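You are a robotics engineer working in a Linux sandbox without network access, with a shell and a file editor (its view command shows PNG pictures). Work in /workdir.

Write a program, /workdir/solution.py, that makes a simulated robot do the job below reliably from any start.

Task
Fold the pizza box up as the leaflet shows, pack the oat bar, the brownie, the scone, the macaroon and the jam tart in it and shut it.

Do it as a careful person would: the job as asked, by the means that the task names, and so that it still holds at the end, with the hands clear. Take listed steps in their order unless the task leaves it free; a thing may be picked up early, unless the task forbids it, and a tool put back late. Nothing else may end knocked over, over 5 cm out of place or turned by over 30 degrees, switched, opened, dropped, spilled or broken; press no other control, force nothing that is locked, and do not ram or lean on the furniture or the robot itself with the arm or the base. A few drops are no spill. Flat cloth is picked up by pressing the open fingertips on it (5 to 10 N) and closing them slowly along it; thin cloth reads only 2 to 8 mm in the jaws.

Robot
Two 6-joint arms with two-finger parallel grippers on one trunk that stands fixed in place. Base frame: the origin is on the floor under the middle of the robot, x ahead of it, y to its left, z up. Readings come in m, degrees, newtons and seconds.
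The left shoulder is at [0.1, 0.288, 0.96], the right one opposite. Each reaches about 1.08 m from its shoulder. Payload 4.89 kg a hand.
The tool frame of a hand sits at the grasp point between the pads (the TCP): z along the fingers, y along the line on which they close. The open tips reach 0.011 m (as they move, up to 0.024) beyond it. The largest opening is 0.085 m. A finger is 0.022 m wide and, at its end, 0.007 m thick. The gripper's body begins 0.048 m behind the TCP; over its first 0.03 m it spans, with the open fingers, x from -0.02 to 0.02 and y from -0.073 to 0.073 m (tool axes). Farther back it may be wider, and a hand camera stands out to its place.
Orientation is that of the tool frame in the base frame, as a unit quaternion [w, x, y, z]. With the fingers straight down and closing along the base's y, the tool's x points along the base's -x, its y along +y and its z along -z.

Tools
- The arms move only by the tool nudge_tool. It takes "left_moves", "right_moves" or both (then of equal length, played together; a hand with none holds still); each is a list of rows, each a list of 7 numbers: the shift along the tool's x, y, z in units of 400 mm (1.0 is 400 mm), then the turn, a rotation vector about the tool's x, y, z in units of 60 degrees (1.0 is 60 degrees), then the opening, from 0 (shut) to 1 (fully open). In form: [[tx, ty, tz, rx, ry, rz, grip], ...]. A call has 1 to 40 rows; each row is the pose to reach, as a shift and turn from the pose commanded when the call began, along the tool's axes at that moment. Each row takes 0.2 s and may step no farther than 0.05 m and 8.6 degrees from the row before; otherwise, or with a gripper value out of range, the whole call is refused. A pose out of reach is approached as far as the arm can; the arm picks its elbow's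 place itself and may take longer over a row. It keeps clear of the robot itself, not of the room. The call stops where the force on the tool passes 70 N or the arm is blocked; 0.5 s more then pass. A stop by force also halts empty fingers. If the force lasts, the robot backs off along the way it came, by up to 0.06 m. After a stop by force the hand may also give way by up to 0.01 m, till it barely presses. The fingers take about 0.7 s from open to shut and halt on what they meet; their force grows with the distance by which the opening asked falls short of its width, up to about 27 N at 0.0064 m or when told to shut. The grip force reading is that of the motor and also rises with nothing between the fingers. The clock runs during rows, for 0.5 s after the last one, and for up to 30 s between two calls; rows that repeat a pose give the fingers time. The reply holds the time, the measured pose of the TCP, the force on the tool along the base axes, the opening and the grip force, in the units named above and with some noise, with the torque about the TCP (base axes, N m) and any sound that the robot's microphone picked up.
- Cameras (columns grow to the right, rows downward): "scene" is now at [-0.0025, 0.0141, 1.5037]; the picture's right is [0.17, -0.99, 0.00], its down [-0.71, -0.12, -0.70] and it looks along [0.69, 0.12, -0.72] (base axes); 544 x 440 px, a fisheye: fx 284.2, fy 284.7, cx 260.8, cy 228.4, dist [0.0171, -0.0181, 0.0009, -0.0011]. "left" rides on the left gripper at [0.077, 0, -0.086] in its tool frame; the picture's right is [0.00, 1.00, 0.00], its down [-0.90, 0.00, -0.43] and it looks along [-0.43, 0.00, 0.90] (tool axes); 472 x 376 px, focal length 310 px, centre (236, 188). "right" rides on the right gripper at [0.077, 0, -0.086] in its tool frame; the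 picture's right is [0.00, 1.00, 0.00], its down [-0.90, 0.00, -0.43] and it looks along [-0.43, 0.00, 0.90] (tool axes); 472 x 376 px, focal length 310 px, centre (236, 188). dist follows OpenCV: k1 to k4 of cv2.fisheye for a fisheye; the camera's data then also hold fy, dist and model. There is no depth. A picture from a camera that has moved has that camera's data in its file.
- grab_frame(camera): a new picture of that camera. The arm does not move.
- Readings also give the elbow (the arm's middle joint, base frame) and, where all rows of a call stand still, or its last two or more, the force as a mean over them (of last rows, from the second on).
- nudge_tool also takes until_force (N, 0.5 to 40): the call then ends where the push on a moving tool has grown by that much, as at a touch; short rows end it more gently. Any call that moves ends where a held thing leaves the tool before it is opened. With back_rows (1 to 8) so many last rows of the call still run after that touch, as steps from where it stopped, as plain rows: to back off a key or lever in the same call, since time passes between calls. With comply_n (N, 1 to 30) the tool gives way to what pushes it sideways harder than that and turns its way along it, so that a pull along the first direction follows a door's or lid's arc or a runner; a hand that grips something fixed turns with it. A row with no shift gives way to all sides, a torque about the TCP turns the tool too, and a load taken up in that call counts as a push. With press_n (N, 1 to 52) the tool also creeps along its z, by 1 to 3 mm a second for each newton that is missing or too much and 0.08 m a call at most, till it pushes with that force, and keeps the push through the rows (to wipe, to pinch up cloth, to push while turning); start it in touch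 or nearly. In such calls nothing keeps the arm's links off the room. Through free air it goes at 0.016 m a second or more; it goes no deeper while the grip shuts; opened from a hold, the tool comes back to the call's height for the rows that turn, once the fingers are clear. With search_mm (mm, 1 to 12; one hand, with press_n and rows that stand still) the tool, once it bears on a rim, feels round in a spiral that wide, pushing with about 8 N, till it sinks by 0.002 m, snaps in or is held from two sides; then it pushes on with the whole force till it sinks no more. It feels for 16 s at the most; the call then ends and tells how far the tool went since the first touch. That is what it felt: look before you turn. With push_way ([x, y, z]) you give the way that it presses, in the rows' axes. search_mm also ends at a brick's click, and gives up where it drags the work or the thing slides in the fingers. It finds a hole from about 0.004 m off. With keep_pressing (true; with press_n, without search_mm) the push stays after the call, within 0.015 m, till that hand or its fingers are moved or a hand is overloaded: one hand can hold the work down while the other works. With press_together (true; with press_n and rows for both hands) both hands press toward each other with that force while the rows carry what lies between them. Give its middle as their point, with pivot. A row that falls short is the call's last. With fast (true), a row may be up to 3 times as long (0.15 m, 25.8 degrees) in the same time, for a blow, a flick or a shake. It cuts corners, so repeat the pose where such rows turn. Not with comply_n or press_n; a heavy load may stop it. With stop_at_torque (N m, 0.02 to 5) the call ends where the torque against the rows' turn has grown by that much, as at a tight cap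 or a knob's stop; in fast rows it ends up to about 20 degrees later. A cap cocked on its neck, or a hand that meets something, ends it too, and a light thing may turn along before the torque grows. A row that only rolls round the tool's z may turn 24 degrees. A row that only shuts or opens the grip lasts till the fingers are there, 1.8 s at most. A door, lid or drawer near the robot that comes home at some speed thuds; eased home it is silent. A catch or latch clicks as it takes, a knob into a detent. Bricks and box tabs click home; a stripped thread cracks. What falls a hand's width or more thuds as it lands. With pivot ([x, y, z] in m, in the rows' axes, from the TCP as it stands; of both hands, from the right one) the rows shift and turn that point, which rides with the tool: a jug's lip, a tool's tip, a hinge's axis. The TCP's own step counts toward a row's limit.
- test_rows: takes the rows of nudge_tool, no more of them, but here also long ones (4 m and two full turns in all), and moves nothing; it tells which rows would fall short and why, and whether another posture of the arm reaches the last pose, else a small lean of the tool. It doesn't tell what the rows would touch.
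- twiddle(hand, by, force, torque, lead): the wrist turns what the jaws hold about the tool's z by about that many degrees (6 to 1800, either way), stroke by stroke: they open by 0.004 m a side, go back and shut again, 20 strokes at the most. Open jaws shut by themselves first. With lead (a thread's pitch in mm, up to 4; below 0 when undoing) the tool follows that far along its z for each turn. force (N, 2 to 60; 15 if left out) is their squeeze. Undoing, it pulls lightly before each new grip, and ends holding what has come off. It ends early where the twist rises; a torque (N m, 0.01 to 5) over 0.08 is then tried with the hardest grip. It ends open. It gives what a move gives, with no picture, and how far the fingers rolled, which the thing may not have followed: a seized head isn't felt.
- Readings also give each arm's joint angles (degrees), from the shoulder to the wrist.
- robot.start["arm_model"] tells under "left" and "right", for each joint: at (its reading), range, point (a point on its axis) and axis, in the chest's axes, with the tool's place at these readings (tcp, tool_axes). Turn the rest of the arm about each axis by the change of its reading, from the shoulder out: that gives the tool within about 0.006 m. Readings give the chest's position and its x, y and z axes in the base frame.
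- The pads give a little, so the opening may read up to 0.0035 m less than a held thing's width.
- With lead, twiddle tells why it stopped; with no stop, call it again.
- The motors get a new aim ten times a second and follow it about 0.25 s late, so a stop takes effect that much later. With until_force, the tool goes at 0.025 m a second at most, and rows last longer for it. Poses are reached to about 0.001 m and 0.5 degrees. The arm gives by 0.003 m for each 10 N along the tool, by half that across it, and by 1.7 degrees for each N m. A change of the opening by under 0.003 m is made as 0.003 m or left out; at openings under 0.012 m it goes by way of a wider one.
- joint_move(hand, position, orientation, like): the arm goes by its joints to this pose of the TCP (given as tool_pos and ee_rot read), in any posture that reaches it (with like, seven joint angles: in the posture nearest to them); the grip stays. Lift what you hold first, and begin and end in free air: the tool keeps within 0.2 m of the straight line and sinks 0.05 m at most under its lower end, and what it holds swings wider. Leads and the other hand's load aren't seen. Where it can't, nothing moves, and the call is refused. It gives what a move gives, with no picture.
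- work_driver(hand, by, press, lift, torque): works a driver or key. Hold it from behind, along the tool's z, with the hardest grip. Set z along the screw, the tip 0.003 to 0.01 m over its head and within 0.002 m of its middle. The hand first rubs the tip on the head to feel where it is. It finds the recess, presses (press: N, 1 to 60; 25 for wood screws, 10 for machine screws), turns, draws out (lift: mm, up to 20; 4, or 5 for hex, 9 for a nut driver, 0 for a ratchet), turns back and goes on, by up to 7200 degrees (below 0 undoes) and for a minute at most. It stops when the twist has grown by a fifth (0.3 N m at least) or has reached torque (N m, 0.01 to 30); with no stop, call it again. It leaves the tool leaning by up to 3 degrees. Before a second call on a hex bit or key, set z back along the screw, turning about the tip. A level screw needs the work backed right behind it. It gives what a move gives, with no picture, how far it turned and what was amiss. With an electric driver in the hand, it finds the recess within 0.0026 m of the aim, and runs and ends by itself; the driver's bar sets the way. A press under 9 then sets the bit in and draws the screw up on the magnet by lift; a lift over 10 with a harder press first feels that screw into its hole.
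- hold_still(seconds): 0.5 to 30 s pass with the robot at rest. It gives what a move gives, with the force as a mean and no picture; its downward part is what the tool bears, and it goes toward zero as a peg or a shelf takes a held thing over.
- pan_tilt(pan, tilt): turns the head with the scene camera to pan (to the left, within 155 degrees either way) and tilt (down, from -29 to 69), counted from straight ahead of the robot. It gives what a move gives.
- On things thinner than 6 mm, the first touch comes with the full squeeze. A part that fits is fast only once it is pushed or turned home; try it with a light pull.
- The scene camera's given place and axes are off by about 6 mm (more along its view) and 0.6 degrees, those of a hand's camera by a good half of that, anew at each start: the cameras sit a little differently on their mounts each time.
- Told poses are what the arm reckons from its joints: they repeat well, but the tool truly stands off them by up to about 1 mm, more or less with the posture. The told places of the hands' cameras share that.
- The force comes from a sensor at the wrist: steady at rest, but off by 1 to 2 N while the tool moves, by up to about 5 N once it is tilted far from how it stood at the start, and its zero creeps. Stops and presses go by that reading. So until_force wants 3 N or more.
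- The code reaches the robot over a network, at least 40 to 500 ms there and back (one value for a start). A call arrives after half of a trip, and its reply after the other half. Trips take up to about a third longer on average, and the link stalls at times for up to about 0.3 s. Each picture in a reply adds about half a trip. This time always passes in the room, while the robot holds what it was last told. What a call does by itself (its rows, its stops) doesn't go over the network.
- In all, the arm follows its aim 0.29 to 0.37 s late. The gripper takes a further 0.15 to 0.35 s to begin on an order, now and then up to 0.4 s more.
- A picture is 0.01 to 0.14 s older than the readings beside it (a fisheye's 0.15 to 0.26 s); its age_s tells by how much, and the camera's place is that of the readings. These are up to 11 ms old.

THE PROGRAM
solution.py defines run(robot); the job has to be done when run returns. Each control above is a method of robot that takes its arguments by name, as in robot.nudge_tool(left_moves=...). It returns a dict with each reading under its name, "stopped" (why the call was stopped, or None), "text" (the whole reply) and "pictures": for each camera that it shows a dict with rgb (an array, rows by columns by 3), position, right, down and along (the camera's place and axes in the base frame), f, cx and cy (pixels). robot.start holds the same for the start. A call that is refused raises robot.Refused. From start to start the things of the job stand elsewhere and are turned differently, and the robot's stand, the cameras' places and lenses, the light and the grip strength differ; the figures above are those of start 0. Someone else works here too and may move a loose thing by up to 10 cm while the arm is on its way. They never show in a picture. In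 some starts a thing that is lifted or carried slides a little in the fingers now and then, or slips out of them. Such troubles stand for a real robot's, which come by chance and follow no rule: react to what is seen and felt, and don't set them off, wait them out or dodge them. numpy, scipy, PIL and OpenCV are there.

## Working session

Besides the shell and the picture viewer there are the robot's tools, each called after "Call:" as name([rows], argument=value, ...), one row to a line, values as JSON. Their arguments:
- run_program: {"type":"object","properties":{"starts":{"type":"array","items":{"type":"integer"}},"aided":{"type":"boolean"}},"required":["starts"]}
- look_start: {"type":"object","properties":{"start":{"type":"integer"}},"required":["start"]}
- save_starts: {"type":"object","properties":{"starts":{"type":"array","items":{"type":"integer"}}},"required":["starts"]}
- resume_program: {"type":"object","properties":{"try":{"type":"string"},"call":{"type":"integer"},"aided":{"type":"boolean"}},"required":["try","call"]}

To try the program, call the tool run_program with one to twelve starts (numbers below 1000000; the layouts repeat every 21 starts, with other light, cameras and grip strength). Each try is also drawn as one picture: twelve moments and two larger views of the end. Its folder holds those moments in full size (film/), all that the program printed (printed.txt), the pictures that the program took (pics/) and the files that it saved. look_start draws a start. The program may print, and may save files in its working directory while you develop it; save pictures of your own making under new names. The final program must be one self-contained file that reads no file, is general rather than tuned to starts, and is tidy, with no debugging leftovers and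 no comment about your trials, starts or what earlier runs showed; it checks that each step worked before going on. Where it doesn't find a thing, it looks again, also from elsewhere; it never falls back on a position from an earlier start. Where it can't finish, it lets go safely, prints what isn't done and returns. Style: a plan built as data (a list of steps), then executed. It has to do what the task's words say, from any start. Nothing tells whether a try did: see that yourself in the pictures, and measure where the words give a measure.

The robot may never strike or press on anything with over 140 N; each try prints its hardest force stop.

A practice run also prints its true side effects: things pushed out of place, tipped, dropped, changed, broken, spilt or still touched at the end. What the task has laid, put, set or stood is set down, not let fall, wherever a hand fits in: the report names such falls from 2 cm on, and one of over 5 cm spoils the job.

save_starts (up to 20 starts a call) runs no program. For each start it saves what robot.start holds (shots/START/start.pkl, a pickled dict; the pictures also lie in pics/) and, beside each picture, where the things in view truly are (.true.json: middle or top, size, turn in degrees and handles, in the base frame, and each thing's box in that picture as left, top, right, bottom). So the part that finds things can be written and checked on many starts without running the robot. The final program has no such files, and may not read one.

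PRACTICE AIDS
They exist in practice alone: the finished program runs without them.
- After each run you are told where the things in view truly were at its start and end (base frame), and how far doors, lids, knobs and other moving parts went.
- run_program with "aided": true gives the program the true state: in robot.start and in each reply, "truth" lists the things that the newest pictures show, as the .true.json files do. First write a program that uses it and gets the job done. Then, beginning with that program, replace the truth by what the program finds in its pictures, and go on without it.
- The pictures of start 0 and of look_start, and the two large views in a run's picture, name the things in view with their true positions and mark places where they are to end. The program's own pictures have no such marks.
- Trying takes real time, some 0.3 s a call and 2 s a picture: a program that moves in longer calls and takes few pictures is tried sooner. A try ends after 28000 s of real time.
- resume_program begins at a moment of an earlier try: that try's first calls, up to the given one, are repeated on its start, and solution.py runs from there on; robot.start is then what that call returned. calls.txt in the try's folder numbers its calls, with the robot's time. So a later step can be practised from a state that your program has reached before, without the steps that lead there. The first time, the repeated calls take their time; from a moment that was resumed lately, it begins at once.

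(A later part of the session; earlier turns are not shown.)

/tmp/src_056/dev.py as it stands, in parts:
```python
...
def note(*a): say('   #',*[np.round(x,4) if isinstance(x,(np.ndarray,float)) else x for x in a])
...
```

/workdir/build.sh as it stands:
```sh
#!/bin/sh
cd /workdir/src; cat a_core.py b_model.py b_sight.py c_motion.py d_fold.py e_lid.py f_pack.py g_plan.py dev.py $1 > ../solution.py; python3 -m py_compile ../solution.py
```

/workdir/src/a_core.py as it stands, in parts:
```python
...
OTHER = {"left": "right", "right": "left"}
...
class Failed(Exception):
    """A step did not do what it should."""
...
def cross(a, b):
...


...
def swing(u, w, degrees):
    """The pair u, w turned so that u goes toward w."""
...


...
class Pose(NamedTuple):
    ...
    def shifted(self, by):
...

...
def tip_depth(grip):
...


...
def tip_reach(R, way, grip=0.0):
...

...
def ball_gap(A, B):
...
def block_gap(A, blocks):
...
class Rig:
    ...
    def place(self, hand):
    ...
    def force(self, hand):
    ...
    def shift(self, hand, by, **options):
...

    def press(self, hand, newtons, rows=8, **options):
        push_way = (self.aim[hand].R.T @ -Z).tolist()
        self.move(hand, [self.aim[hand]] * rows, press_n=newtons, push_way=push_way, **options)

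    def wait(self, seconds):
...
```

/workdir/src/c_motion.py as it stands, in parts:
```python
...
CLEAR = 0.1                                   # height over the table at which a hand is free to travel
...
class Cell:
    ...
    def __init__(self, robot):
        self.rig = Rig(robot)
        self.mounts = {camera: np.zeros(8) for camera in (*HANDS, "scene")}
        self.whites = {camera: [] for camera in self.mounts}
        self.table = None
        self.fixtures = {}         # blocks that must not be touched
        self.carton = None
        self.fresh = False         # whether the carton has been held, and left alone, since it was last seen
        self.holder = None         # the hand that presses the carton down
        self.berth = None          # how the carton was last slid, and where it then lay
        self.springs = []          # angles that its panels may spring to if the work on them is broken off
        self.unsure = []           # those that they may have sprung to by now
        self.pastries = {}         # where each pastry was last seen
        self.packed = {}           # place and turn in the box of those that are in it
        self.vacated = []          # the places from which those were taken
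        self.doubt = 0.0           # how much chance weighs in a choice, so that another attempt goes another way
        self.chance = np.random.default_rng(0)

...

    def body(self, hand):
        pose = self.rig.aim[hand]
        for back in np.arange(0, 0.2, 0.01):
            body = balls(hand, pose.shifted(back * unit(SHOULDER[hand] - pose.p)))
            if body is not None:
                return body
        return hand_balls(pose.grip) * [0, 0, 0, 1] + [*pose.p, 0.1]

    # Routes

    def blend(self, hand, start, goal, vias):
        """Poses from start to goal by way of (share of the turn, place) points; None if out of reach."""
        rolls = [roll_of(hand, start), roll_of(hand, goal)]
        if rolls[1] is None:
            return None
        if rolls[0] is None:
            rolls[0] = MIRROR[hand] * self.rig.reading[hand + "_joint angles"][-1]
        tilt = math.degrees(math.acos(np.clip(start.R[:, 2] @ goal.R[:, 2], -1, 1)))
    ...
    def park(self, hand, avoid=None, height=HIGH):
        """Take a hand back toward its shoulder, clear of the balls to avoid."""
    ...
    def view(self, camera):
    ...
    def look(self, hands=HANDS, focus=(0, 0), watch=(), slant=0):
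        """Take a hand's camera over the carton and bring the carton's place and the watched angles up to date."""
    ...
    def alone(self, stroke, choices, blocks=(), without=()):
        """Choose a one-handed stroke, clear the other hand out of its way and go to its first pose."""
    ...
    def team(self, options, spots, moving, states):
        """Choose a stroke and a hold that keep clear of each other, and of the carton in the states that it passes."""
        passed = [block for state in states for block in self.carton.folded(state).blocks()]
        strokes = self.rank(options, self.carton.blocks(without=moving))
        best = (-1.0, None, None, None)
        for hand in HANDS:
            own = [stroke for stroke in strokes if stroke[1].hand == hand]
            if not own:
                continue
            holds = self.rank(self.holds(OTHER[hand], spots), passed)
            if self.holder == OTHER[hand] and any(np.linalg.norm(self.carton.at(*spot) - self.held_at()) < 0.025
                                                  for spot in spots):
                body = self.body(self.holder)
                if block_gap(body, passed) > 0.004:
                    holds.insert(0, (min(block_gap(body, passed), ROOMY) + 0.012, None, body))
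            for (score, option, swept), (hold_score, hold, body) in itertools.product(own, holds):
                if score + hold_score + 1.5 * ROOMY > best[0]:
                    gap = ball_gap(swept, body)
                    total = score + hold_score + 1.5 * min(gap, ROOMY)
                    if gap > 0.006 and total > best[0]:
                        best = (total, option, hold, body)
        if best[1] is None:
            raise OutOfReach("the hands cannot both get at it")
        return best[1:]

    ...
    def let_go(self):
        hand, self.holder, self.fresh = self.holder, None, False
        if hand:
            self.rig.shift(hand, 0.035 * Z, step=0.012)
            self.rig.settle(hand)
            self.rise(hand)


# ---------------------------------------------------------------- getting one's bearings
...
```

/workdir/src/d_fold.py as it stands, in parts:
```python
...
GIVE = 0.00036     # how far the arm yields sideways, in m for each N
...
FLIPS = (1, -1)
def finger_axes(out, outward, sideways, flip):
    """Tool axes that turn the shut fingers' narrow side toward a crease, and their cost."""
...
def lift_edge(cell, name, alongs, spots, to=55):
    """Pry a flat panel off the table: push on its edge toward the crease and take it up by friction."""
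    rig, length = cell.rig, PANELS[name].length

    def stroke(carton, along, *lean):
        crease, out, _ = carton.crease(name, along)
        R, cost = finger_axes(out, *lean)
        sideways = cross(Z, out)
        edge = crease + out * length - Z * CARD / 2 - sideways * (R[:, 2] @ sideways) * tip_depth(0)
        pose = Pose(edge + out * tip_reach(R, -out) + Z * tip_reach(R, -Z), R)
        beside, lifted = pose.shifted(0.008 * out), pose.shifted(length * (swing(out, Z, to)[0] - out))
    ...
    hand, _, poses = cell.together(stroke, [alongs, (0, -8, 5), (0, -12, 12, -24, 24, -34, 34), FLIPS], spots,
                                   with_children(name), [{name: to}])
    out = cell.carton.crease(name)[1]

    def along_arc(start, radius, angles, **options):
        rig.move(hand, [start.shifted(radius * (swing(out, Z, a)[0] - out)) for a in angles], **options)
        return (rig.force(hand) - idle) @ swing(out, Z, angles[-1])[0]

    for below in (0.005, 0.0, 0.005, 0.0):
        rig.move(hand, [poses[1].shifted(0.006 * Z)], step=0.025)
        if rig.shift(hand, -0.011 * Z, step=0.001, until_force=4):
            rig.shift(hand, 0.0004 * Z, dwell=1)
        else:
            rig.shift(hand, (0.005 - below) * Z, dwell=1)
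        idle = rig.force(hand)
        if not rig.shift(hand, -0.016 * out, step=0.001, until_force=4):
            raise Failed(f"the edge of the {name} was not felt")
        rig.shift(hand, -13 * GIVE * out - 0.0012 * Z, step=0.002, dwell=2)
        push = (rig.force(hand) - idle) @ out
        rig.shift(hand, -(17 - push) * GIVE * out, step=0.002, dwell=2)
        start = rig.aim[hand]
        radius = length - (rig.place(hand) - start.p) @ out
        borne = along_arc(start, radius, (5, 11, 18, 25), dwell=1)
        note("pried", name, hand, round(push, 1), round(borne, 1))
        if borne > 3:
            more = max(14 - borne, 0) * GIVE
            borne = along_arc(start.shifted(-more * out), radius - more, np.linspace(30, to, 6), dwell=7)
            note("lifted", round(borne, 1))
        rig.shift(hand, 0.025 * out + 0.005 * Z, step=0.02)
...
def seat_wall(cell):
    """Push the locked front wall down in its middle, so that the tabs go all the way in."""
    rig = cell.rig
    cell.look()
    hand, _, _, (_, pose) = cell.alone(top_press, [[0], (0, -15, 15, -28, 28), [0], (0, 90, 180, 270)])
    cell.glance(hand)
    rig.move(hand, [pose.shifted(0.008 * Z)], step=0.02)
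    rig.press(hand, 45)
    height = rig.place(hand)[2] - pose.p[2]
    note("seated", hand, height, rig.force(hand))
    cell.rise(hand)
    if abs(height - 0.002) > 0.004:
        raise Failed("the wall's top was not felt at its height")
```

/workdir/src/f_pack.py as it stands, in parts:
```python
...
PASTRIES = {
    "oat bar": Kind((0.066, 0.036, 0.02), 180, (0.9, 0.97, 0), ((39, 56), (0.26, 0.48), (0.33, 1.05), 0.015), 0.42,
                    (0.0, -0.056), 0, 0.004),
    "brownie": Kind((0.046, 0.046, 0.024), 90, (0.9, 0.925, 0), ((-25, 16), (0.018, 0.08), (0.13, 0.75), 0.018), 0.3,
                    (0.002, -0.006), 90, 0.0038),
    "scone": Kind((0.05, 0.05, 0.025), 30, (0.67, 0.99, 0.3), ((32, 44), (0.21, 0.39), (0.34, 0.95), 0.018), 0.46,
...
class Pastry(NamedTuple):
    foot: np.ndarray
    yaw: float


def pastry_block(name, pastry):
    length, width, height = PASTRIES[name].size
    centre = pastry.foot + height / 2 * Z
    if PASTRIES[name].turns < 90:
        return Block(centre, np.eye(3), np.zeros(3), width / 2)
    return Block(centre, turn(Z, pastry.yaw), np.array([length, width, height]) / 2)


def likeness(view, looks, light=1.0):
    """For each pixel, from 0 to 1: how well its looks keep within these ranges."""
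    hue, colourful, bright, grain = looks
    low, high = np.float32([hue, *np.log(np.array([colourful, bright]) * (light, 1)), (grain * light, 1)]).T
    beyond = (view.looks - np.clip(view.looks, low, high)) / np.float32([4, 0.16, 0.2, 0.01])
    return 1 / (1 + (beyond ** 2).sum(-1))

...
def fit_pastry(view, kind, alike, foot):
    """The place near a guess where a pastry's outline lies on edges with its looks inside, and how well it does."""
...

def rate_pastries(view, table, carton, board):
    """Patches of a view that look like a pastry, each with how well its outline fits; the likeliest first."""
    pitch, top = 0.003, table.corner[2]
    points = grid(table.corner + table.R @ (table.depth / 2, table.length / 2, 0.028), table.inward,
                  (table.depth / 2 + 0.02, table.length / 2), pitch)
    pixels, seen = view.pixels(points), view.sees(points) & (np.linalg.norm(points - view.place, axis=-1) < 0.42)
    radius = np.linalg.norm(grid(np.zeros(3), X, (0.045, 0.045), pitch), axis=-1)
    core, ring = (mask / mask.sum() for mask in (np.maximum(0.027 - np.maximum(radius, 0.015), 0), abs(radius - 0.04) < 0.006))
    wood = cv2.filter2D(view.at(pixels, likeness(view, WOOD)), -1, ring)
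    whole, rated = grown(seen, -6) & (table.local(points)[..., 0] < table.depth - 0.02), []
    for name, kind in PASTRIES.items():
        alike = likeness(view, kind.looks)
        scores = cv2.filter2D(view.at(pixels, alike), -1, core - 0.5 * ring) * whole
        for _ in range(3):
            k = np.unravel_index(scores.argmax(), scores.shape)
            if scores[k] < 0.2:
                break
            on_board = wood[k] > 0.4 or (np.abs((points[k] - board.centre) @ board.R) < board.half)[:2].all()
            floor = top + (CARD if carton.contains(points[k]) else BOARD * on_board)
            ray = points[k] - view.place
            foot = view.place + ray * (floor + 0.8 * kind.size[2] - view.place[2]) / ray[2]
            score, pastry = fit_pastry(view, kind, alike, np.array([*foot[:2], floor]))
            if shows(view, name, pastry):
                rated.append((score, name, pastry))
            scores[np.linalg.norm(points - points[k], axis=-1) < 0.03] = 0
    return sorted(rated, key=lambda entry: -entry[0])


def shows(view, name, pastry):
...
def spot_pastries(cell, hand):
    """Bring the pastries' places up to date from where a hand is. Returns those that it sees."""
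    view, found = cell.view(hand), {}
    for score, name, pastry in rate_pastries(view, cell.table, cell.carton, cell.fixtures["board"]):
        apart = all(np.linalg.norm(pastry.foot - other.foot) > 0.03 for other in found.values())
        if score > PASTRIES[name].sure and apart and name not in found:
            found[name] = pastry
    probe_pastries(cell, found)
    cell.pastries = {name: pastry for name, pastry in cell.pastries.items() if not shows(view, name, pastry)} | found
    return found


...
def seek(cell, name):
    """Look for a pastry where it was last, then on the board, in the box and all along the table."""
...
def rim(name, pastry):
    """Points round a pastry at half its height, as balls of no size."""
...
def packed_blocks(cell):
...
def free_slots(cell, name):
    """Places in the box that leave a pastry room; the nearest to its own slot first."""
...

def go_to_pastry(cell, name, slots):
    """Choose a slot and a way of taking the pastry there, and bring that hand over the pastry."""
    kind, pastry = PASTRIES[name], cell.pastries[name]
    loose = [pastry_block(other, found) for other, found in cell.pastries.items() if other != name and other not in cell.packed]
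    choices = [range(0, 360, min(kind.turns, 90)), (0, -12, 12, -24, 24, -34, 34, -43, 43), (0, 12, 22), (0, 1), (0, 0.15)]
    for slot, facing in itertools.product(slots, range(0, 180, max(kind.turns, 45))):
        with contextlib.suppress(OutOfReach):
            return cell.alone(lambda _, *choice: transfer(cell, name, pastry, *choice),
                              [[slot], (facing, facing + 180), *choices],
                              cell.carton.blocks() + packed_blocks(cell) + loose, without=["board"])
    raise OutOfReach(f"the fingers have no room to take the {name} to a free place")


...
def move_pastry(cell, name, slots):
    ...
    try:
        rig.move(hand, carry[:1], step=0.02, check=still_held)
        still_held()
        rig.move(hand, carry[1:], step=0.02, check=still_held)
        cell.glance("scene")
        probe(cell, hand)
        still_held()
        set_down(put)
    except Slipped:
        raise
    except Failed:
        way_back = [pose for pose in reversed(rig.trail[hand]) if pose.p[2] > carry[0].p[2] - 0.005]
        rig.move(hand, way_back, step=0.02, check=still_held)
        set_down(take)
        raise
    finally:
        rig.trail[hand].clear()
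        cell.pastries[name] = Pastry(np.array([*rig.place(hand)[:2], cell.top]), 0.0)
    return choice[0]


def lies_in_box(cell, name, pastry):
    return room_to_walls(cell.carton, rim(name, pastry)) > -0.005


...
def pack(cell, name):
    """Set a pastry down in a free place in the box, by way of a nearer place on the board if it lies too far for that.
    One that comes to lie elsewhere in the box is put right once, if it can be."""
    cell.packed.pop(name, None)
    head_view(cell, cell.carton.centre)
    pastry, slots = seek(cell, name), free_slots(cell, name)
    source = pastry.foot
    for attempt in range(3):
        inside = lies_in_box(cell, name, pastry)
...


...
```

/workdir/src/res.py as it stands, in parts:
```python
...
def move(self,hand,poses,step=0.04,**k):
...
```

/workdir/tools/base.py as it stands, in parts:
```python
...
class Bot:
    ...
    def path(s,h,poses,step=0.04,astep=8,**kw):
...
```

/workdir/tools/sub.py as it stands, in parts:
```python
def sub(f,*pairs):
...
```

```bash
cd /workdir; python3 - <<'E'
import sys; sys.path.insert(0,'tools')
from sub import sub,between
sub('a_core.py','''    def press(self, hand, newtons, rows=8, **options):
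        push_way = (self.aim[hand].R.T @ -Z).tolist()
        self.move(hand, [self.aim[hand]] * rows, press_n=newtons, push_way=push_way, **options)
''','''    def press(self, hand, newtons, aside=0.0, **options):
        push_way = (self.aim[hand].R.T @ -Z).tolist()
        self.move(hand, [self.aim[hand].shifted(aside)] * 8, press_n=newtons, push_way=push_way, **options)
''')
sub('d_fold.py','''    """Pry a flat panel off the table: push on its edge toward the crease and take it up by friction."""''',
'''    """Pry a flat panel off the table: push on its edge toward the crease and take it up by friction.
    The holding hand leans against that push, and the push allows for what the arm will give as it rises."""''',
'''    for below in (0.005, 0.0, 0.005, 0.0):
''','''    rig.press(cell.holder, 40, max(rig.force(cell.holder) @ out + 4, 0) * GIVE * out, keep_pressing=True)
    for below, newtons in ((0.005, 15), (0.0, 17), (0.005, 19), (0.0, 19)):
''','''        push = (rig.force(hand) - idle) @ out
        rig.shift(hand, -(17 - push) * GIVE * out, step=0.002, dwell=2)
''','''        push, down = np.array([out, Z]) @ (rig.force(hand) - idle)
        rig.shift(hand, ((push - newtons - max(down, 2)) * out + min(down - 2, 0) * Z) * GIVE, step=0.002, dwell=2)
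''')
sub('c_motion.py','''                body = self.body(self.holder)
                if block_gap(body, passed) > 0.004:''','''                body = self.rising(self.holder)
                if block_gap(body, passed) > 0.004:''',
'''    def body(self, hand):
        pose = self.rig.aim[hand]
''','''    def body(self, hand, raised=0.0):
        pose = self.rig.aim[hand].shifted(raised * Z)
''','''    # Routes
''','''    def rising(self, hand):
        """The balls that an arm sweeps as it lets go of the carton."""
        return np.vstack([self.body(hand, raised) for raised in (0, 0.04, 0.08)])

    # Routes
''','''        if hand:
            self.rig.shift(hand, 0.035 * Z, step=0.012)
''','''        if hand:
            other, swept = OTHER[hand], self.rising(hand)
            if self.rig.aim[other].p[2] > self.top + CLEAR and ball_gap(swept, self.body(other)) < 0.005:
                self.park(other, swept, self.top + 0.3)
            self.rig.shift(hand, 0.035 * Z, step=0.012)
''','''        self.vacated = []          # the places from which those were taken
''','''        self.vacated = []          # the places from which those were taken
        self.fallen = {}           # where those that have slipped out of the fingers did so
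''')
sub('f_pack.py','''    foot: np.ndarray
    yaw: float


def pastry_block(name, pastry):
    length, width, height = PASTRIES[name].size
    centre = pastry.foot + height / 2 * Z
    if PASTRIES[name].turns < 90:
''','''    foot: np.ndarray
    yaw: float
    on_edge: bool = False


def shape(name, on_edge):
    """A pastry's kind, with the measures that it has lying flat or standing on a long side."""
    kind = PASTRIES[name]
    length, width, height = kind.size
    return kind._replace(size=(length, height, width), turns=180, top=(0.9, 0.97, 0)) if on_edge else kind


def pastry_block(name, pastry):
    kind = shape(name, pastry.on_edge)
    length, width, height = kind.size
    centre = pastry.foot + height / 2 * Z
    if kind.turns < 90:
''','''def rate_pastries(view, table, carton, board):
    """Patches of a view that look like a pastry, each with how well its outline fits; the likeliest first."""''',
'''def rate_pastries(view, table, carton, board, fallen):
    """Patches of a view that look like a pastry, each with how well its outline fits; the likeliest first.
    One that has fallen may stand on edge."""''',
'''            ray = points[k] - view.place
            foot = view.place + ray * (floor + 0.8 * kind.size[2] - view.place[2]) / ray[2]
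            score, pastry = fit_pastry(view, kind, alike, np.array([*foot[:2], floor]))
            if shows(view, name, pastry):
                rated.append((score, name, pastry))
''','''            for on_edge in (False, True) if name in fallen else (False,):
                form, ray = shape(name, on_edge), points[k] - view.place
                foot = view.place + ray * (floor + 0.8 * form.size[2] - view.place[2]) / ray[2]
                score, pastry = fit_pastry(view, form, alike, np.array([*foot[:2], floor]))
                if shows(view, name, pastry):
                    rated.append((score, name, pastry._replace(on_edge=on_edge)))
''','''cell.fixtures["board"]):
        apart''','''cell.fixtures["board"], cell.fallen):
        apart''','''def go_to_pastry(cell, name, slots):
    """Choose a slot and a way of taking the pastry there, and bring that hand over the pastry."""
    kind, pastry = PASTRIES[name], cell.pastries[name]
    loose = [pastry_block(other, found) for other, found in cell.pastries.items() if other != name and other not in cell.packed]
''','''def things_round(cell, name):
    """The carton and the other pastries."""
    loose = [pastry_block(other, found) for other, found in cell.pastries.items() if other != name and other not in cell.packed]
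    return cell.carton.blocks() + packed_blocks(cell) + loose


def go_to_pastry(cell, name, slots):
    """Choose a slot and a way of taking the pastry there, and bring that hand over the pastry."""
    kind, pastry = PASTRIES[name], cell.pastries[name]
''','''                              [[slot], (facing, facing + 180), *choices],
                              cell.carton.blocks() + packed_blocks(cell) + loose, without=["board"])
''','''                              [[slot], (facing, facing + 180), *choices], things_round(cell, name), without=["board"])
''','''    except Slipped:
        raise
''','''    except Slipped:
        cell.fallen[name] = rig.place(hand)
        raise
''','''def lies_in_box(cell, name, pastry):
    return room_to_walls''','''def lay_flat(cell, name):
    """Tip a pastry that stands on edge over with a finger: where it has room, and back toward where it fell."""
    pastry, blocks = cell.pastries[name], things_round(cell, name)
    _, width, height = PASTRIES[name].size

    def stroke(_, side, *lean):
        out = side * swing(X, Y, pastry.yaw)[1]
        R, cost = finger_axes(out, *lean)
        pivot, sideways, poses = pastry.foot - out * height / 2, cross(Z, out), []
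        for tilt in range(0, 46, 15):
            across, up = swing(out, Z, tilt)
            tips = pivot + height * across + 0.75 * width * up - sideways * (R[:, 2] @ sideways) * tip_depth(0)
            poses.append(Pose(tips + out * tip_reach(R, -out) + Z * tip_reach(R, -Z), R))
        room = block_gap(rim(name, Pastry(pivot - out * width / 2, pastry.yaw)), blocks)
        cost += 0.005 * (out @ (cell.fallen[name] - pastry.foot) > 0) - 2 * min(room, 0)
        beside = poses[0].shifted(0.008 * out)
        return cost, [beside.shifted(0.06 * Z), beside, *poses, poses[-1].shifted(0.06 * Z)]

    hand, _, _, poses = cell.alone(stroke, [FLIPS, (0, -15), (0, -15, 15, -30, 30), FLIPS], blocks, without=["board"])
    note("tip", name, hand, pastry)
    if cell.rig.move(hand, poses[1:-1], step=0.003, until_force=4):
        raise Failed(f"the {name} does not tip over freely")
    cell.rig.move(hand, poses[-1:], step=0.02)


def seek_lying(cell, name):
    for _ in range(3):
        if not seek(cell, name).on_edge:
            return cell.pastries[name]
        lay_flat(cell, name)
    raise Failed(f"the {name} stays on edge")


def lies_in_box(cell, name, pastry):
    return not pastry.on_edge and room_to_walls''','''    pastry, slots = seek(cell, name), free_slots(cell, name)''','''    pastry, slots = seek_lying(cell, name), free_slots(cell, name)''',
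'''        cell.look()
        pastry = seek(cell, name)''','''        cell.look()
        pastry = seek_lying(cell, name)''')
E
grep -n "rows=" src/*.py | grep -v res.py | head; grep -n "\.press(" src/[a-g]*.py; ./build.sh; cat tools/lg.py | head -30
```

```text
src/c_motion.py:376:        self.rig.press(self.holder, 40, keep_pressing=True)
src/c_motion.py:386:                self.rig.press(self.holder, 40, keep_pressing=True)
src/d_fold.py:38:    rig.press(cell.holder, 40, max(rig.force(cell.holder) @ out + 4, 0) * GIVE * out, keep_pressing=True)
src/d_fold.py:284:            rig.press(hand, newtons, keep_pressing=True)
src/d_fold.py:299:    rig.press(hand, 45)
src/e_lid.py:130:    cell.rig.press(hand, 14)
src/e_lid.py:154:    rig.press(hand, 12)
src/e_lid.py:244:    rig.press(hood.hand, 22, keep_pressing=True)
import sys,pickle,numpy as np
sys.path.insert(0,'/workdir/tools')
from mock import load
S=load()
def log(run): return pickle.load(open(f'/workdir/runs/{run}/log.pkl','rb'))
_init=S.View.__init__
S.View.__init__=lambda s,n,p,a,m:_init(s,n,p,a,np.r_[m,0,0][:8])
```

```bash
cd /workdir && ls -la && ls src tools && wc -l src/*.py && cat build.sh final.sh tools/all.sh
```

```text
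total 172
drwxr-xr-x  10 agent agent   4096 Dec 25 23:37 .
drwxr-xr-x  22 root  root    4096 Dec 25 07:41 ..
drwxr-xr-x   2 agent agent   4096 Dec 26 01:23 __pycache__
-rwxr-xr-x   1 agent agent    179 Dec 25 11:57 build.sh
-rwxr-xr-x   1 agent agent    282 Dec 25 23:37 final.sh
drwxr-xr-x   2 agent agent   4096 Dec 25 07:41 pics
drwxr-xr-x 147 agent agent   4096 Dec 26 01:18 runs
drwxr-xr-x  42 agent agent   4096 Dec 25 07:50 shots
-rw-r--r--   1 agent agent 123127 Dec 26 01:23 solution.py
drwxr-xr-x   2 agent agent   4096 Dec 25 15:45 src
drwxr-xr-x   3 agent agent   4096 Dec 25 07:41 start0
drwxr-xr-x   2 agent agent   4096 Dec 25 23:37 tools
drwxr-xr-x   2 agent agent   4096 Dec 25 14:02 view
src:
a_core.py
b_model.py
b_sight.py
c_motion.py
d_fold.py
dev.py
e_lid.py
exp.py
f_pack.py
g_plan.py
res.py

tools:
all.sh
base.py
c1.py
cam.py
d1.py
dent.py
dn.py
e1.py
f1.py
kin.py
lg.py
lib.py
m1.py
m2.py
mock.py
mont.py
ortho1.py
ov.py
p1.py
p2.py
p3.py
pdata.py
resume.py
s1.py
show.py
sub.py
sum.py
t1.py
v1.py
   353 src/a_core.py
   117 src/b_model.py
   335 src/b_sight.py
   523 src/c_motion.py
   304 src/d_fold.py
    96 src/dev.py
   296 src/e_lid.py
    17 src/exp.py
   385 src/f_pack.py
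    82 src/g_plan.py
    20 src/res.py
  2528 total
#!/bin/sh
cd /workdir/src; cat a_core.py b_model.py b_sight.py c_motion.py d_fold.py e_lid.py f_pack.py g_plan.py dev.py $1 > ../solution.py; python3 -m py_compile ../solution.py
#!/bin/sh
# builds the program without the development aids
cd /workdir/src; cat a_core.py b_model.py b_sight.py c_motion.py d_fold.py e_lid.py f_pack.py g_plan.py | grep -vE '^\s*(note|say|probe|probe_pastries)\(' > ${1:-../solution.py}; python3 -m py_compile ${1:-../solution.py}
#!/bin/sh
cd /workdir; python3 tools/m2.py 0 1 2 3 4 5 6 7 8 9 10 > /tmp/m2a.txt 2>&1 & python3 tools/m2.py 11 12 13 14 15 16 17 18 19 20 > /tmp/m2b.txt 2>&1; wait; cat /tmp/m2a.txt /tmp/m2b.txt | cut -c1-200
```

```bash
cd /workdir && cat src/f_pack.py
```

```text
# ---------------------------------------------------------------- packing

class Kind(NamedTuple):
    size: tuple      # length, width, height
    turns: int       # it looks the same every so many degrees
    top: tuple       # the outline that shows from above: its height and size as shares, and how domed it is
    looks: tuple     # within that outline: ranges of hue, colourfulness and brightness, and the least grain
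    sure: float      # the least score at which it counts as seen
    slot: tuple      # its place on the box's base
    heading: int     # how its length is turned there, so that the fingers have room beside it
    squeeze: float   # by how much the fingers shut on it: enough to hold it, too little to dent it


PASTRIES = {
    "oat bar": Kind((0.066, 0.036, 0.02), 180, (0.9, 0.97, 0), ((39, 56), (0.26, 0.48), (0.33, 1.05), 0.015), 0.42,
                    (0.0, -0.056), 0, 0.004),
    "brownie": Kind((0.046, 0.046, 0.024), 90, (0.9, 0.925, 0), ((-25, 16), (0.018, 0.08), (0.13, 0.75), 0.018), 0.3,
                    (0.002, -0.006), 90, 0.0038),
    "scone": Kind((0.05, 0.05, 0.025), 30, (0.67, 0.99, 0.3), ((32, 44), (0.21, 0.39), (0.34, 0.95), 0.018), 0.46,
                  (-0.053, 0.003), 0, 0.0042),
    "macaroon": Kind((0.044, 0.044, 0.026), 30, (0.42, 0.98, 0.9), ((49, 85), (0.15, 0.31), (0.45, 1.1), 0.045), 0.28,
                     (0.055, 0.003), 0, 0.0031),
    "jam tart": Kind((0.049, 0.049, 0.02), 30, (0.9, 0.775, 0), ((-25, 3), (0.08, 0.45), (0.12, 1.15), 0.0), 0.3,
                     (0.0, 0.051), 90, 0.0045),
}
SHADOW = 0.6     # how much of the light is left close under the hand
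BOARD = 0.01
WOOD = ((18, 30), (0.08, 0.19), (0.2, 0.6), 0.0)


class Pastry(NamedTuple):
    foot: np.ndarray
    yaw: float
    on_edge: bool = False


def shape(name, on_edge):
    """A pastry's kind, with the measures that it has lying flat or standing on a long side."""
    kind = PASTRIES[name]
    length, width, height = kind.size
    return kind._replace(size=(length, height, width), turns=180, top=(0.9, 0.97, 0)) if on_edge else kind


def pastry_block(name, pastry):
    kind = shape(name, pastry.on_edge)
    length, width, height = kind.size
    centre = pastry.foot + height / 2 * Z
    if kind.turns < 90:
        return Block(centre, np.eye(3), np.zeros(3), width / 2)
    return Block(centre, turn(Z, pastry.yaw), np.array([length, width, height]) / 2)


def likeness(view, looks, light=1.0):
    """For each pixel, from 0 to 1: how well its looks keep within these ranges."""
    hue, colourful, bright, grain = looks
    low, high = np.float32([hue, *np.log(np.array([colourful, bright]) * (light, 1)), (grain * light, 1)]).T
    beyond = (view.looks - np.clip(view.looks, low, high)) / np.float32([4, 0.16, 0.2, 0.01])
    return 1 / (1 + (beyond ** 2).sum(-1))


def top_outline(kind, pastry, eye):
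    """Points all over, just inside and just outside the outline that a pastry shows to an eye, seen from its foot."""
    height, size, domed = kind.top
    rays = np.array([swing(X, Y, bearing)[0] for bearing in range(3, 360, 6)])
    halves = np.array(kind.size) * size / 2 + np.array([-0.0018, 0.0018])[:, None, None]
    inside, outside = rays / np.linalg.norm(rays / halves, np.inf if kind.turns >= 90 else 2, axis=2, keepdims=True)
    rings = np.array([inside * np.resize([0.25, 0.45, 0.65, 0.8], (len(rays), 1)), inside, outside])
    facing = cv2.Rodrigues(domed * cross(Z, unit(eye - pastry.foot)))[0]
    return rings @ (facing @ turn(Z, pastry.yaw)).T + height * kind.size[2] * Z


def fit_pastry(view, kind, alike, foot):
    """The place near a guess where a pastry's outline lies on edges with its looks inside, and how well it does."""
    best = (-1.0, Pastry(foot, 0.0))
    for pitch, reach, yaws in ((0.002, 0.01, np.arange(0, kind.turns, 6)), (0.0005, 0.002, np.arange(-4, 5))):
        guess, best = best[1], (-1.0, None)
        feet = grid(guess.foot, X, (reach, reach), pitch).reshape(-1, 3)
        for yaw in guess.yaw + (yaws if kind.turns >= 90 else np.zeros(1)):
            rings = top_outline(kind, Pastry(foot, yaw), view.place)
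            core, inside, outside = (view.pixels(feet[:, None] + ring) for ring in rings)
            change = view.at(inside, view.shades) - view.at(outside, view.shades)
            step = np.linalg.norm(uniform_filter1d(change, 5, axis=1, mode="wrap"), axis=-1)
            support = step / np.hypot(step, 1) * np.sqrt(view.at(inside, alike))
            scores = 0.6 * support.mean(1) + 0.4 * uniform_filter1d(support, 12, mode="wrap").min(1)
            scores *= view.at(core, alike).mean(1) ** 0.7
            if scores.max() > best[0]:
                best = (scores.max(), Pastry(feet[scores.argmax()], yaw))
    return best


def rate_pastries(view, table, carton, board, fallen):
    """Patches of a view that look like a pastry, each with how well its outline fits; the likeliest first.
    One that has fallen may stand on edge."""
    pitch, top = 0.003, table.corner[2]
    points = grid(table.corner + table.R @ (table.depth / 2, table.length / 2, 0.028), table.inward,
                  (table.depth / 2 + 0.02, table.length / 2), pitch)
    pixels, seen = view.pixels(points), view.sees(points) & (np.linalg.norm(points - view.place, axis=-1) < 0.42)
    radius = np.linalg.norm(grid(np.zeros(3), X, (0.045, 0.045), pitch), axis=-1)
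    core, ring = (mask / mask.sum() for mask in (np.maximum(0.027 - np.maximum(radius, 0.015), 0), abs(radius - 0.04) < 0.006))
    wood = cv2.filter2D(view.at(pixels, likeness(view, WOOD)), -1, ring)
    whole, rated = grown(seen, -6) & (table.local(points)[..., 0] < table.depth - 0.02), []
    for name, kind in PASTRIES.items():
        alike = likeness(view, kind.looks)
        scores = cv2.filter2D(view.at(pixels, alike), -1, core - 0.5 * ring) * whole
        for _ in range(3):
            k = np.unravel_index(scores.argmax(), scores.shape)
            if scores[k] < 0.2:
                break
            on_board = wood[k] > 0.4 or (np.abs((points[k] - board.centre) @ board.R) < board.half)[:2].all()
            floor = top + (CARD if carton.contains(points[k]) else BOARD * on_board)
            for on_edge in (False, True) if name in fallen else (False,):
                form, ray = shape(name, on_edge), points[k] - view.place
                foot = view.place + ray * (floor + 0.8 * form.size[2] - view.place[2]) / ray[2]
                score, pastry = fit_pastry(view, form, alike, np.array([*foot[:2], floor]))
                if shows(view, name, pastry):
                    rated.append((score, name, pastry._replace(on_edge=on_edge)))
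            scores[np.linalg.norm(points - points[k], axis=-1) < 0.03] = 0
    return sorted(rated, key=lambda entry: -entry[0])


def shows(view, name, pastry):
    return view.sees(pastry.foot + top_outline(PASTRIES[name], pastry, view.place)[-1]).mean() > 0.9


def spot_pastries(cell, hand):
    """Bring the pastries' places up to date from where a hand is. Returns those that it sees."""
    view, found = cell.view(hand), {}
    for score, name, pastry in rate_pastries(view, cell.table, cell.carton, cell.fixtures["board"], cell.fallen):
        apart = all(np.linalg.norm(pastry.foot - other.foot) > 0.03 for other in found.values())
        if score > PASTRIES[name].sure and apart and name not in found:
            found[name] = pastry
    probe_pastries(cell, found)
    cell.pastries = {name: pastry for name, pastry in cell.pastries.items() if not shows(view, name, pastry)} | found
    return found


def search_from(cell, place):
    """The pastries seen from a fresh viewpoint over a place."""
    for _, option, body in cell.viewpoints(HANDS, np.array([*place[:2], cell.top + 0.02]), 0.3):
        now = cell.rig.aim[option.hand]
        if np.linalg.norm(now.p - option.poses[0].p) > 0.04 or degrees_between(now.R, option.poses[0].R) > 40:
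            cell.make_way(option.hand, body)
            cell.travel(option.hand, option.poses[0])
            return spot_pastries(cell, option.hand)
    return {}


def seek(cell, name):
    """Look for a pastry where it was last, then on the board, in the box and all along the table."""
    table = cell.table
    places = [cell.pastries[name].foot] * 2 if name in cell.pastries else []
    places += [cell.fixtures["board"].centre, cell.carton.centre] * 2
    places += [table.corner + table.R @ (depth, along, 0) for along in np.arange(table.length - 0.18, 0.3, -0.2)
               for depth in (0.12, 0.3)]
    for place in places:
        if name in search_from(cell, place):
            return cell.pastries[name]
    raise Failed(f"the {name} was not found")


def twist(kind, degrees):
    """A turn of a pastry, less what leaves its shape the same."""
    return (degrees + kind.turns / 2) % kind.turns - kind.turns / 2 if kind.turns >= 90 else 0.0


def rim(name, pastry):
    """Points round a pastry at half its height, as balls of no size."""
    kind = PASTRIES[name]
    ring = top_outline(kind._replace(top=(0.5, 1, 0)), pastry, pastry.foot + Z)[1:].mean(0)
    return np.c_[pastry.foot + ring, np.zeros(len(ring))]


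def room_to_walls(carton, points):
    return 0.09 - np.abs((points[:, :3] - carton.at(0, -0.003)) @ np.stack([carton.x, carton.y], 1)).max()


def packed_blocks(cell):
    return [pastry_block(name, Pastry(cell.carton.at(*place), cell.carton.yaw + yaw))
            for name, (place, yaw) in cell.packed.items()]


def free_slots(cell, name):
    """Places in the box that leave a pastry room; the nearest to its own slot first."""
    kind, carton, rated, slots = PASTRIES[name], cell.carton, [], []
    own, blocks = carton.at(*kind.slot, CARD), packed_blocks(cell)
    points = rim(name, Pastry(own, carton.yaw + kind.heading))
    for shift in grid(np.zeros(3), carton.x, (0.12, 0.12), 0.003).reshape(-1, 3):
        moved = points + (*shift, 0)
        room = room_to_walls(carton, moved) - 0.003
        room = room if room < 0 else min(room, block_gap(moved, blocks))
        if room > 0.003:
            rated.append((min(room, 0.006) - 0.3 * np.linalg.norm(shift), own + shift))
    for _, slot in sorted(rated, key=lambda entry: -entry[0]):
        if all(np.linalg.norm(slot - other) > 0.02 for other in slots):
            slots.append(slot)
    return slots[:5]


def transfer(cell, name, pastry, slot, facing, roll, lean, ease, unwind, detour):
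    """The cost and the poses of taking a pastry to a slot: above it, round it, the carry, in the slot, above that.
    On the way the wrist may ease its lean, so that the pastry is set down on one edge first."""
    kind, carton = PASTRIES[name], cell.carton
    lengthwise = roll % kind.turns
    length, width = kind.size[1::-1] if lengthwise else kind.size[:2]
    grip, slot = width / STROKE, slot + length / 2 * math.sin(math.radians(ease)) * Z
    x, y = swing(X, Y, pastry.yaw + roll)
    R = axes(leaning(x, lean), x)
    tips = -R[:, 2] * tip_depth(grip) - 0.006 * math.tan(math.radians(lean)) * x
    offset = tips * [1, 1, 0] + (0.002 + tip_reach(R, -Z, grip)) * Z
    spin = (carton.yaw + kind.heading + facing - pastry.yaw - roll + lengthwise + 180) % 360 - 180
    spin -= unwind * 360 * np.sign(spin)
    stops = np.array([pastry.foot, pastry.foot + detour * level(slot - pastry.foot), slot])
    stops[:, 2] = slot[2] + 0.061
    carry = []
    for t in np.linspace(0, 1, 7):
        share = max(1.5 * t - 0.5, 0) if detour else t
        turned = turn(Z, spin * share) @ turn(y, -math.copysign(ease * share, lean))
        foot = np.array([np.interp(t, (0, 1 / 3 if detour else 0, 1), column) for column in stops.T])
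        carry.append(Pose(foot + turned @ offset, turned @ R, grip))
    take = Pose(pastry.foot + offset, R, min(1.0, grip + 0.018 / STROKE))
    put = Pose(slot + turned @ offset, turned @ R, grip + 0.007 / STROKE)
    cost = 0.0002 * abs(lean) + 0.0005 * ease + 0.00001 * abs(spin) + 0.01 * detour + 0.00002 * lengthwise
    return cost, [take.shifted(0.08 * Z), take, *carry, put, put.shifted(0.085 * Z)]


def things_round(cell, name):
    """The carton and the other pastries."""
    loose = [pastry_block(other, found) for other, found in cell.pastries.items() if other != name and other not in cell.packed]
    return cell.carton.blocks() + packed_blocks(cell) + loose


def go_to_pastry(cell, name, slots):
    """Choose a slot and a way of taking the pastry there, and bring that hand over the pastry."""
    kind, pastry = PASTRIES[name], cell.pastries[name]
    choices = [range(0, 360, min(kind.turns, 90)), (0, -12, 12, -24, 24, -34, 34, -43, 43), (0, 12, 22), (0, 1), (0, 0.15)]
    for slot, facing in itertools.product(slots, range(0, 180, max(kind.turns, 45))):
        with contextlib.suppress(OutOfReach):
            return cell.alone(lambda _, *choice: transfer(cell, name, pastry, *choice),
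                              [[slot], (facing, facing + 180), *choices], things_round(cell, name), without=["board"])
    raise OutOfReach(f"the fingers have no room to take the {name} to a free place")


def lower(rig, hand, pose, **options):
    """Let a hand gently down into a pose. Returns whether it got there, or nearly."""
    rig.move(hand, [pose.shifted(0.034 * Z)], step=0.015, **options)
    rig.move(hand, [pose], step=0.002, until_force=3.5, **options)
    note("down", rig.place(hand) - pose.p, rig.force(hand))
    return rig.place(hand)[2] < pose.p[2] + 0.01


def move_pastry(cell, name, slots):
    """Take a pastry to one of the slots, or back where it was if that goes wrong. Returns the slot."""
    rig, kind, pastry = cell.rig, PASTRIES[name], cell.pastries[name]
    hand, choice, _, _ = go_to_pastry(cell, name, slots)
    view = cell.view(hand)
    score, near = fit_pastry(view, kind, likeness(view, kind.looks, SHADOW), pastry.foot)
    turned = twist(kind, near.yaw - pastry.yaw)
    note("pack", name, hand, choice[1:], round(score, 2), near.foot - pastry.foot, turned)
    if score < 0.9 * kind.sure or np.linalg.norm(near.foot - pastry.foot) > 0.007 or abs(turned) > 10:
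        raise Failed(f"the {name} is not where it was")
    pastry = Pastry((pastry.foot + near.foot) / 2, pastry.yaw + turned / 2)
    above, take, *carry, put, _ = transfer(cell, name, pastry, *choice)[1]
    top = pastry.foot + top_outline(kind, pastry, take.p + take.R @ CAMERA_PLACE)[0]
    held_pixels = view.pixels(top + rig.aim[hand].p - take.p)

    def still_held():
        if not rig.feels_load(hand):
            view = cell.view(hand)
            seen = view.at(held_pixels[None], likeness(view, kind.looks, SHADOW)).mean()
            note("held?", seen)
            if seen < 0.35:
                raise Slipped(f"the {name} is not between the fingers")

    def set_down(pose):
        if not lower(rig, hand, pose, check=still_held):
            raise Failed(f"something is in the way of the {name}")
        rig.grip(hand, pose.grip, dwell=2)
        rig.shift(hand, 0.09 * Z, step=0.02)

    rig.move(hand, [above])
    if not lower(rig, hand, take):
        raise Failed(f"the fingers came down on the {name}")
    rig.grip(hand, carry[0].grip - kind.squeeze / STROKE, dwell=4)
    rig.trail[hand].clear()
    try:
        rig.move(hand, carry[:1], step=0.02, check=still_held)
        still_held()
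        rig.move(hand, carry[1:], step=0.02, check=still_held)
        cell.glance("scene")
        probe(cell, hand)
        still_held()
        set_down(put)
    except Slipped:
        cell.fallen[name] = rig.place(hand)
        raise
    except Failed:
        way_back = [pose for pose in reversed(rig.trail[hand]) if pose.p[2] > carry[0].p[2] - 0.005]
        rig.move(hand, way_back, step=0.02, check=still_held)
        set_down(take)
        raise
    finally:
        rig.trail[hand].clear()
        cell.pastries[name] = Pastry(np.array([*rig.place(hand)[:2], cell.top]), 0.0)
    return choice[0]


def lay_flat(cell, name):
    """Tip a pastry that stands on edge over with a finger: where it has room, and back toward where it fell."""
    pastry, blocks = cell.pastries[name], things_round(cell, name)
    _, width, height = PASTRIES[name].size

    def stroke(_, side, *lean):
        out = side * swing(X, Y, pastry.yaw)[1]
        R, cost = finger_axes(out, *lean)
        pivot, sideways, poses = pastry.foot - out * height / 2, cross(Z, out), []
        for tilt in range(0, 46, 15):
            across, up = swing(out, Z, tilt)
            tips = pivot + height * across + 0.75 * width * up - sideways * (R[:, 2] @ sideways) * tip_depth(0)
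            poses.append(Pose(tips + out * tip_reach(R, -out) + Z * tip_reach(R, -Z), R))
        room = block_gap(rim(name, Pastry(pivot - out * width / 2, pastry.yaw)), blocks)
        cost += 0.005 * (out @ (cell.fallen[name] - pastry.foot) > 0) - 2 * min(room, 0)
        beside = poses[0].shifted(0.008 * out)
        return cost, [beside.shifted(0.06 * Z), beside, *poses, poses[-1].shifted(0.06 * Z)]

    hand, _, _, poses = cell.alone(stroke, [FLIPS, (0, -15), (0, -15, 15, -30, 30), FLIPS], blocks, without=["board"])
    note("tip", name, hand, pastry)
    if cell.rig.move(hand, poses[1:-1], step=0.003, until_force=4):
        raise Failed(f"the {name} does not tip over freely")
    cell.rig.move(hand, poses[-1:], step=0.02)


def seek_lying(cell, name):
    for _ in range(3):
        if not seek(cell, name).on_edge:
            return cell.pastries[name]
        lay_flat(cell, name)
    raise Failed(f"the {name} stays on edge")


def lies_in_box(cell, name, pastry):
    return not pastry.on_edge and room_to_walls(cell.carton, rim(name, pastry)) > -0.005


def stretch(place):
    return min(np.linalg.norm(place - shoulder) for shoulder in SHOULDER.values())


def pack(cell, name):
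    """Set a pastry down in a free place in the box, by way of a nearer place on the board if it lies too far for that.
    One that comes to lie elsewhere in the box is put right once, if it can be."""
    cell.packed.pop(name, None)
    head_view(cell, cell.carton.centre)
    pastry, slots = seek_lying(cell, name), free_slots(cell, name)
    source = pastry.foot
    for attempt in range(3):
        inside = lies_in_box(cell, name, pastry)
        if inside and (attempt > 1 or slots and np.linalg.norm(pastry.foot - slots[0]) < 0.007):
            break
        try:
            slots = [move_pastry(cell, name, slots)]
        except OutOfReach:
            if inside:
                break
            nearer = [place for place in cell.vacated if stretch(place) < stretch(pastry.foot) - 0.03]
            move_pastry(cell, name, sorted(nearer, key=stretch))
        cell.look()
        pastry = seek_lying(cell, name)
    if not lies_in_box(cell, name, pastry):
        raise Failed(f"the {name} does not come to lie in the box")
    carton = cell.carton
    if source[2] > cell.top + CARD + 0.002:
        cell.vacated.append(source)
    cell.packed[name] = (np.stack([carton.x, carton.y, Z]) @ (pastry.foot - carton.centre), pastry.yaw - carton.yaw)


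def count_pastries(cell):
    """See each pastry in the box, and pack again any that is not."""
    missing = list(PASTRIES)
    for _ in range(3):
        found = search_from(cell, cell.carton.centre) if missing else {}
        missing = [name for name in missing if name not in found or not lies_in_box(cell, name, found[name])]
    for name in missing:
        pack(cell, name)
```

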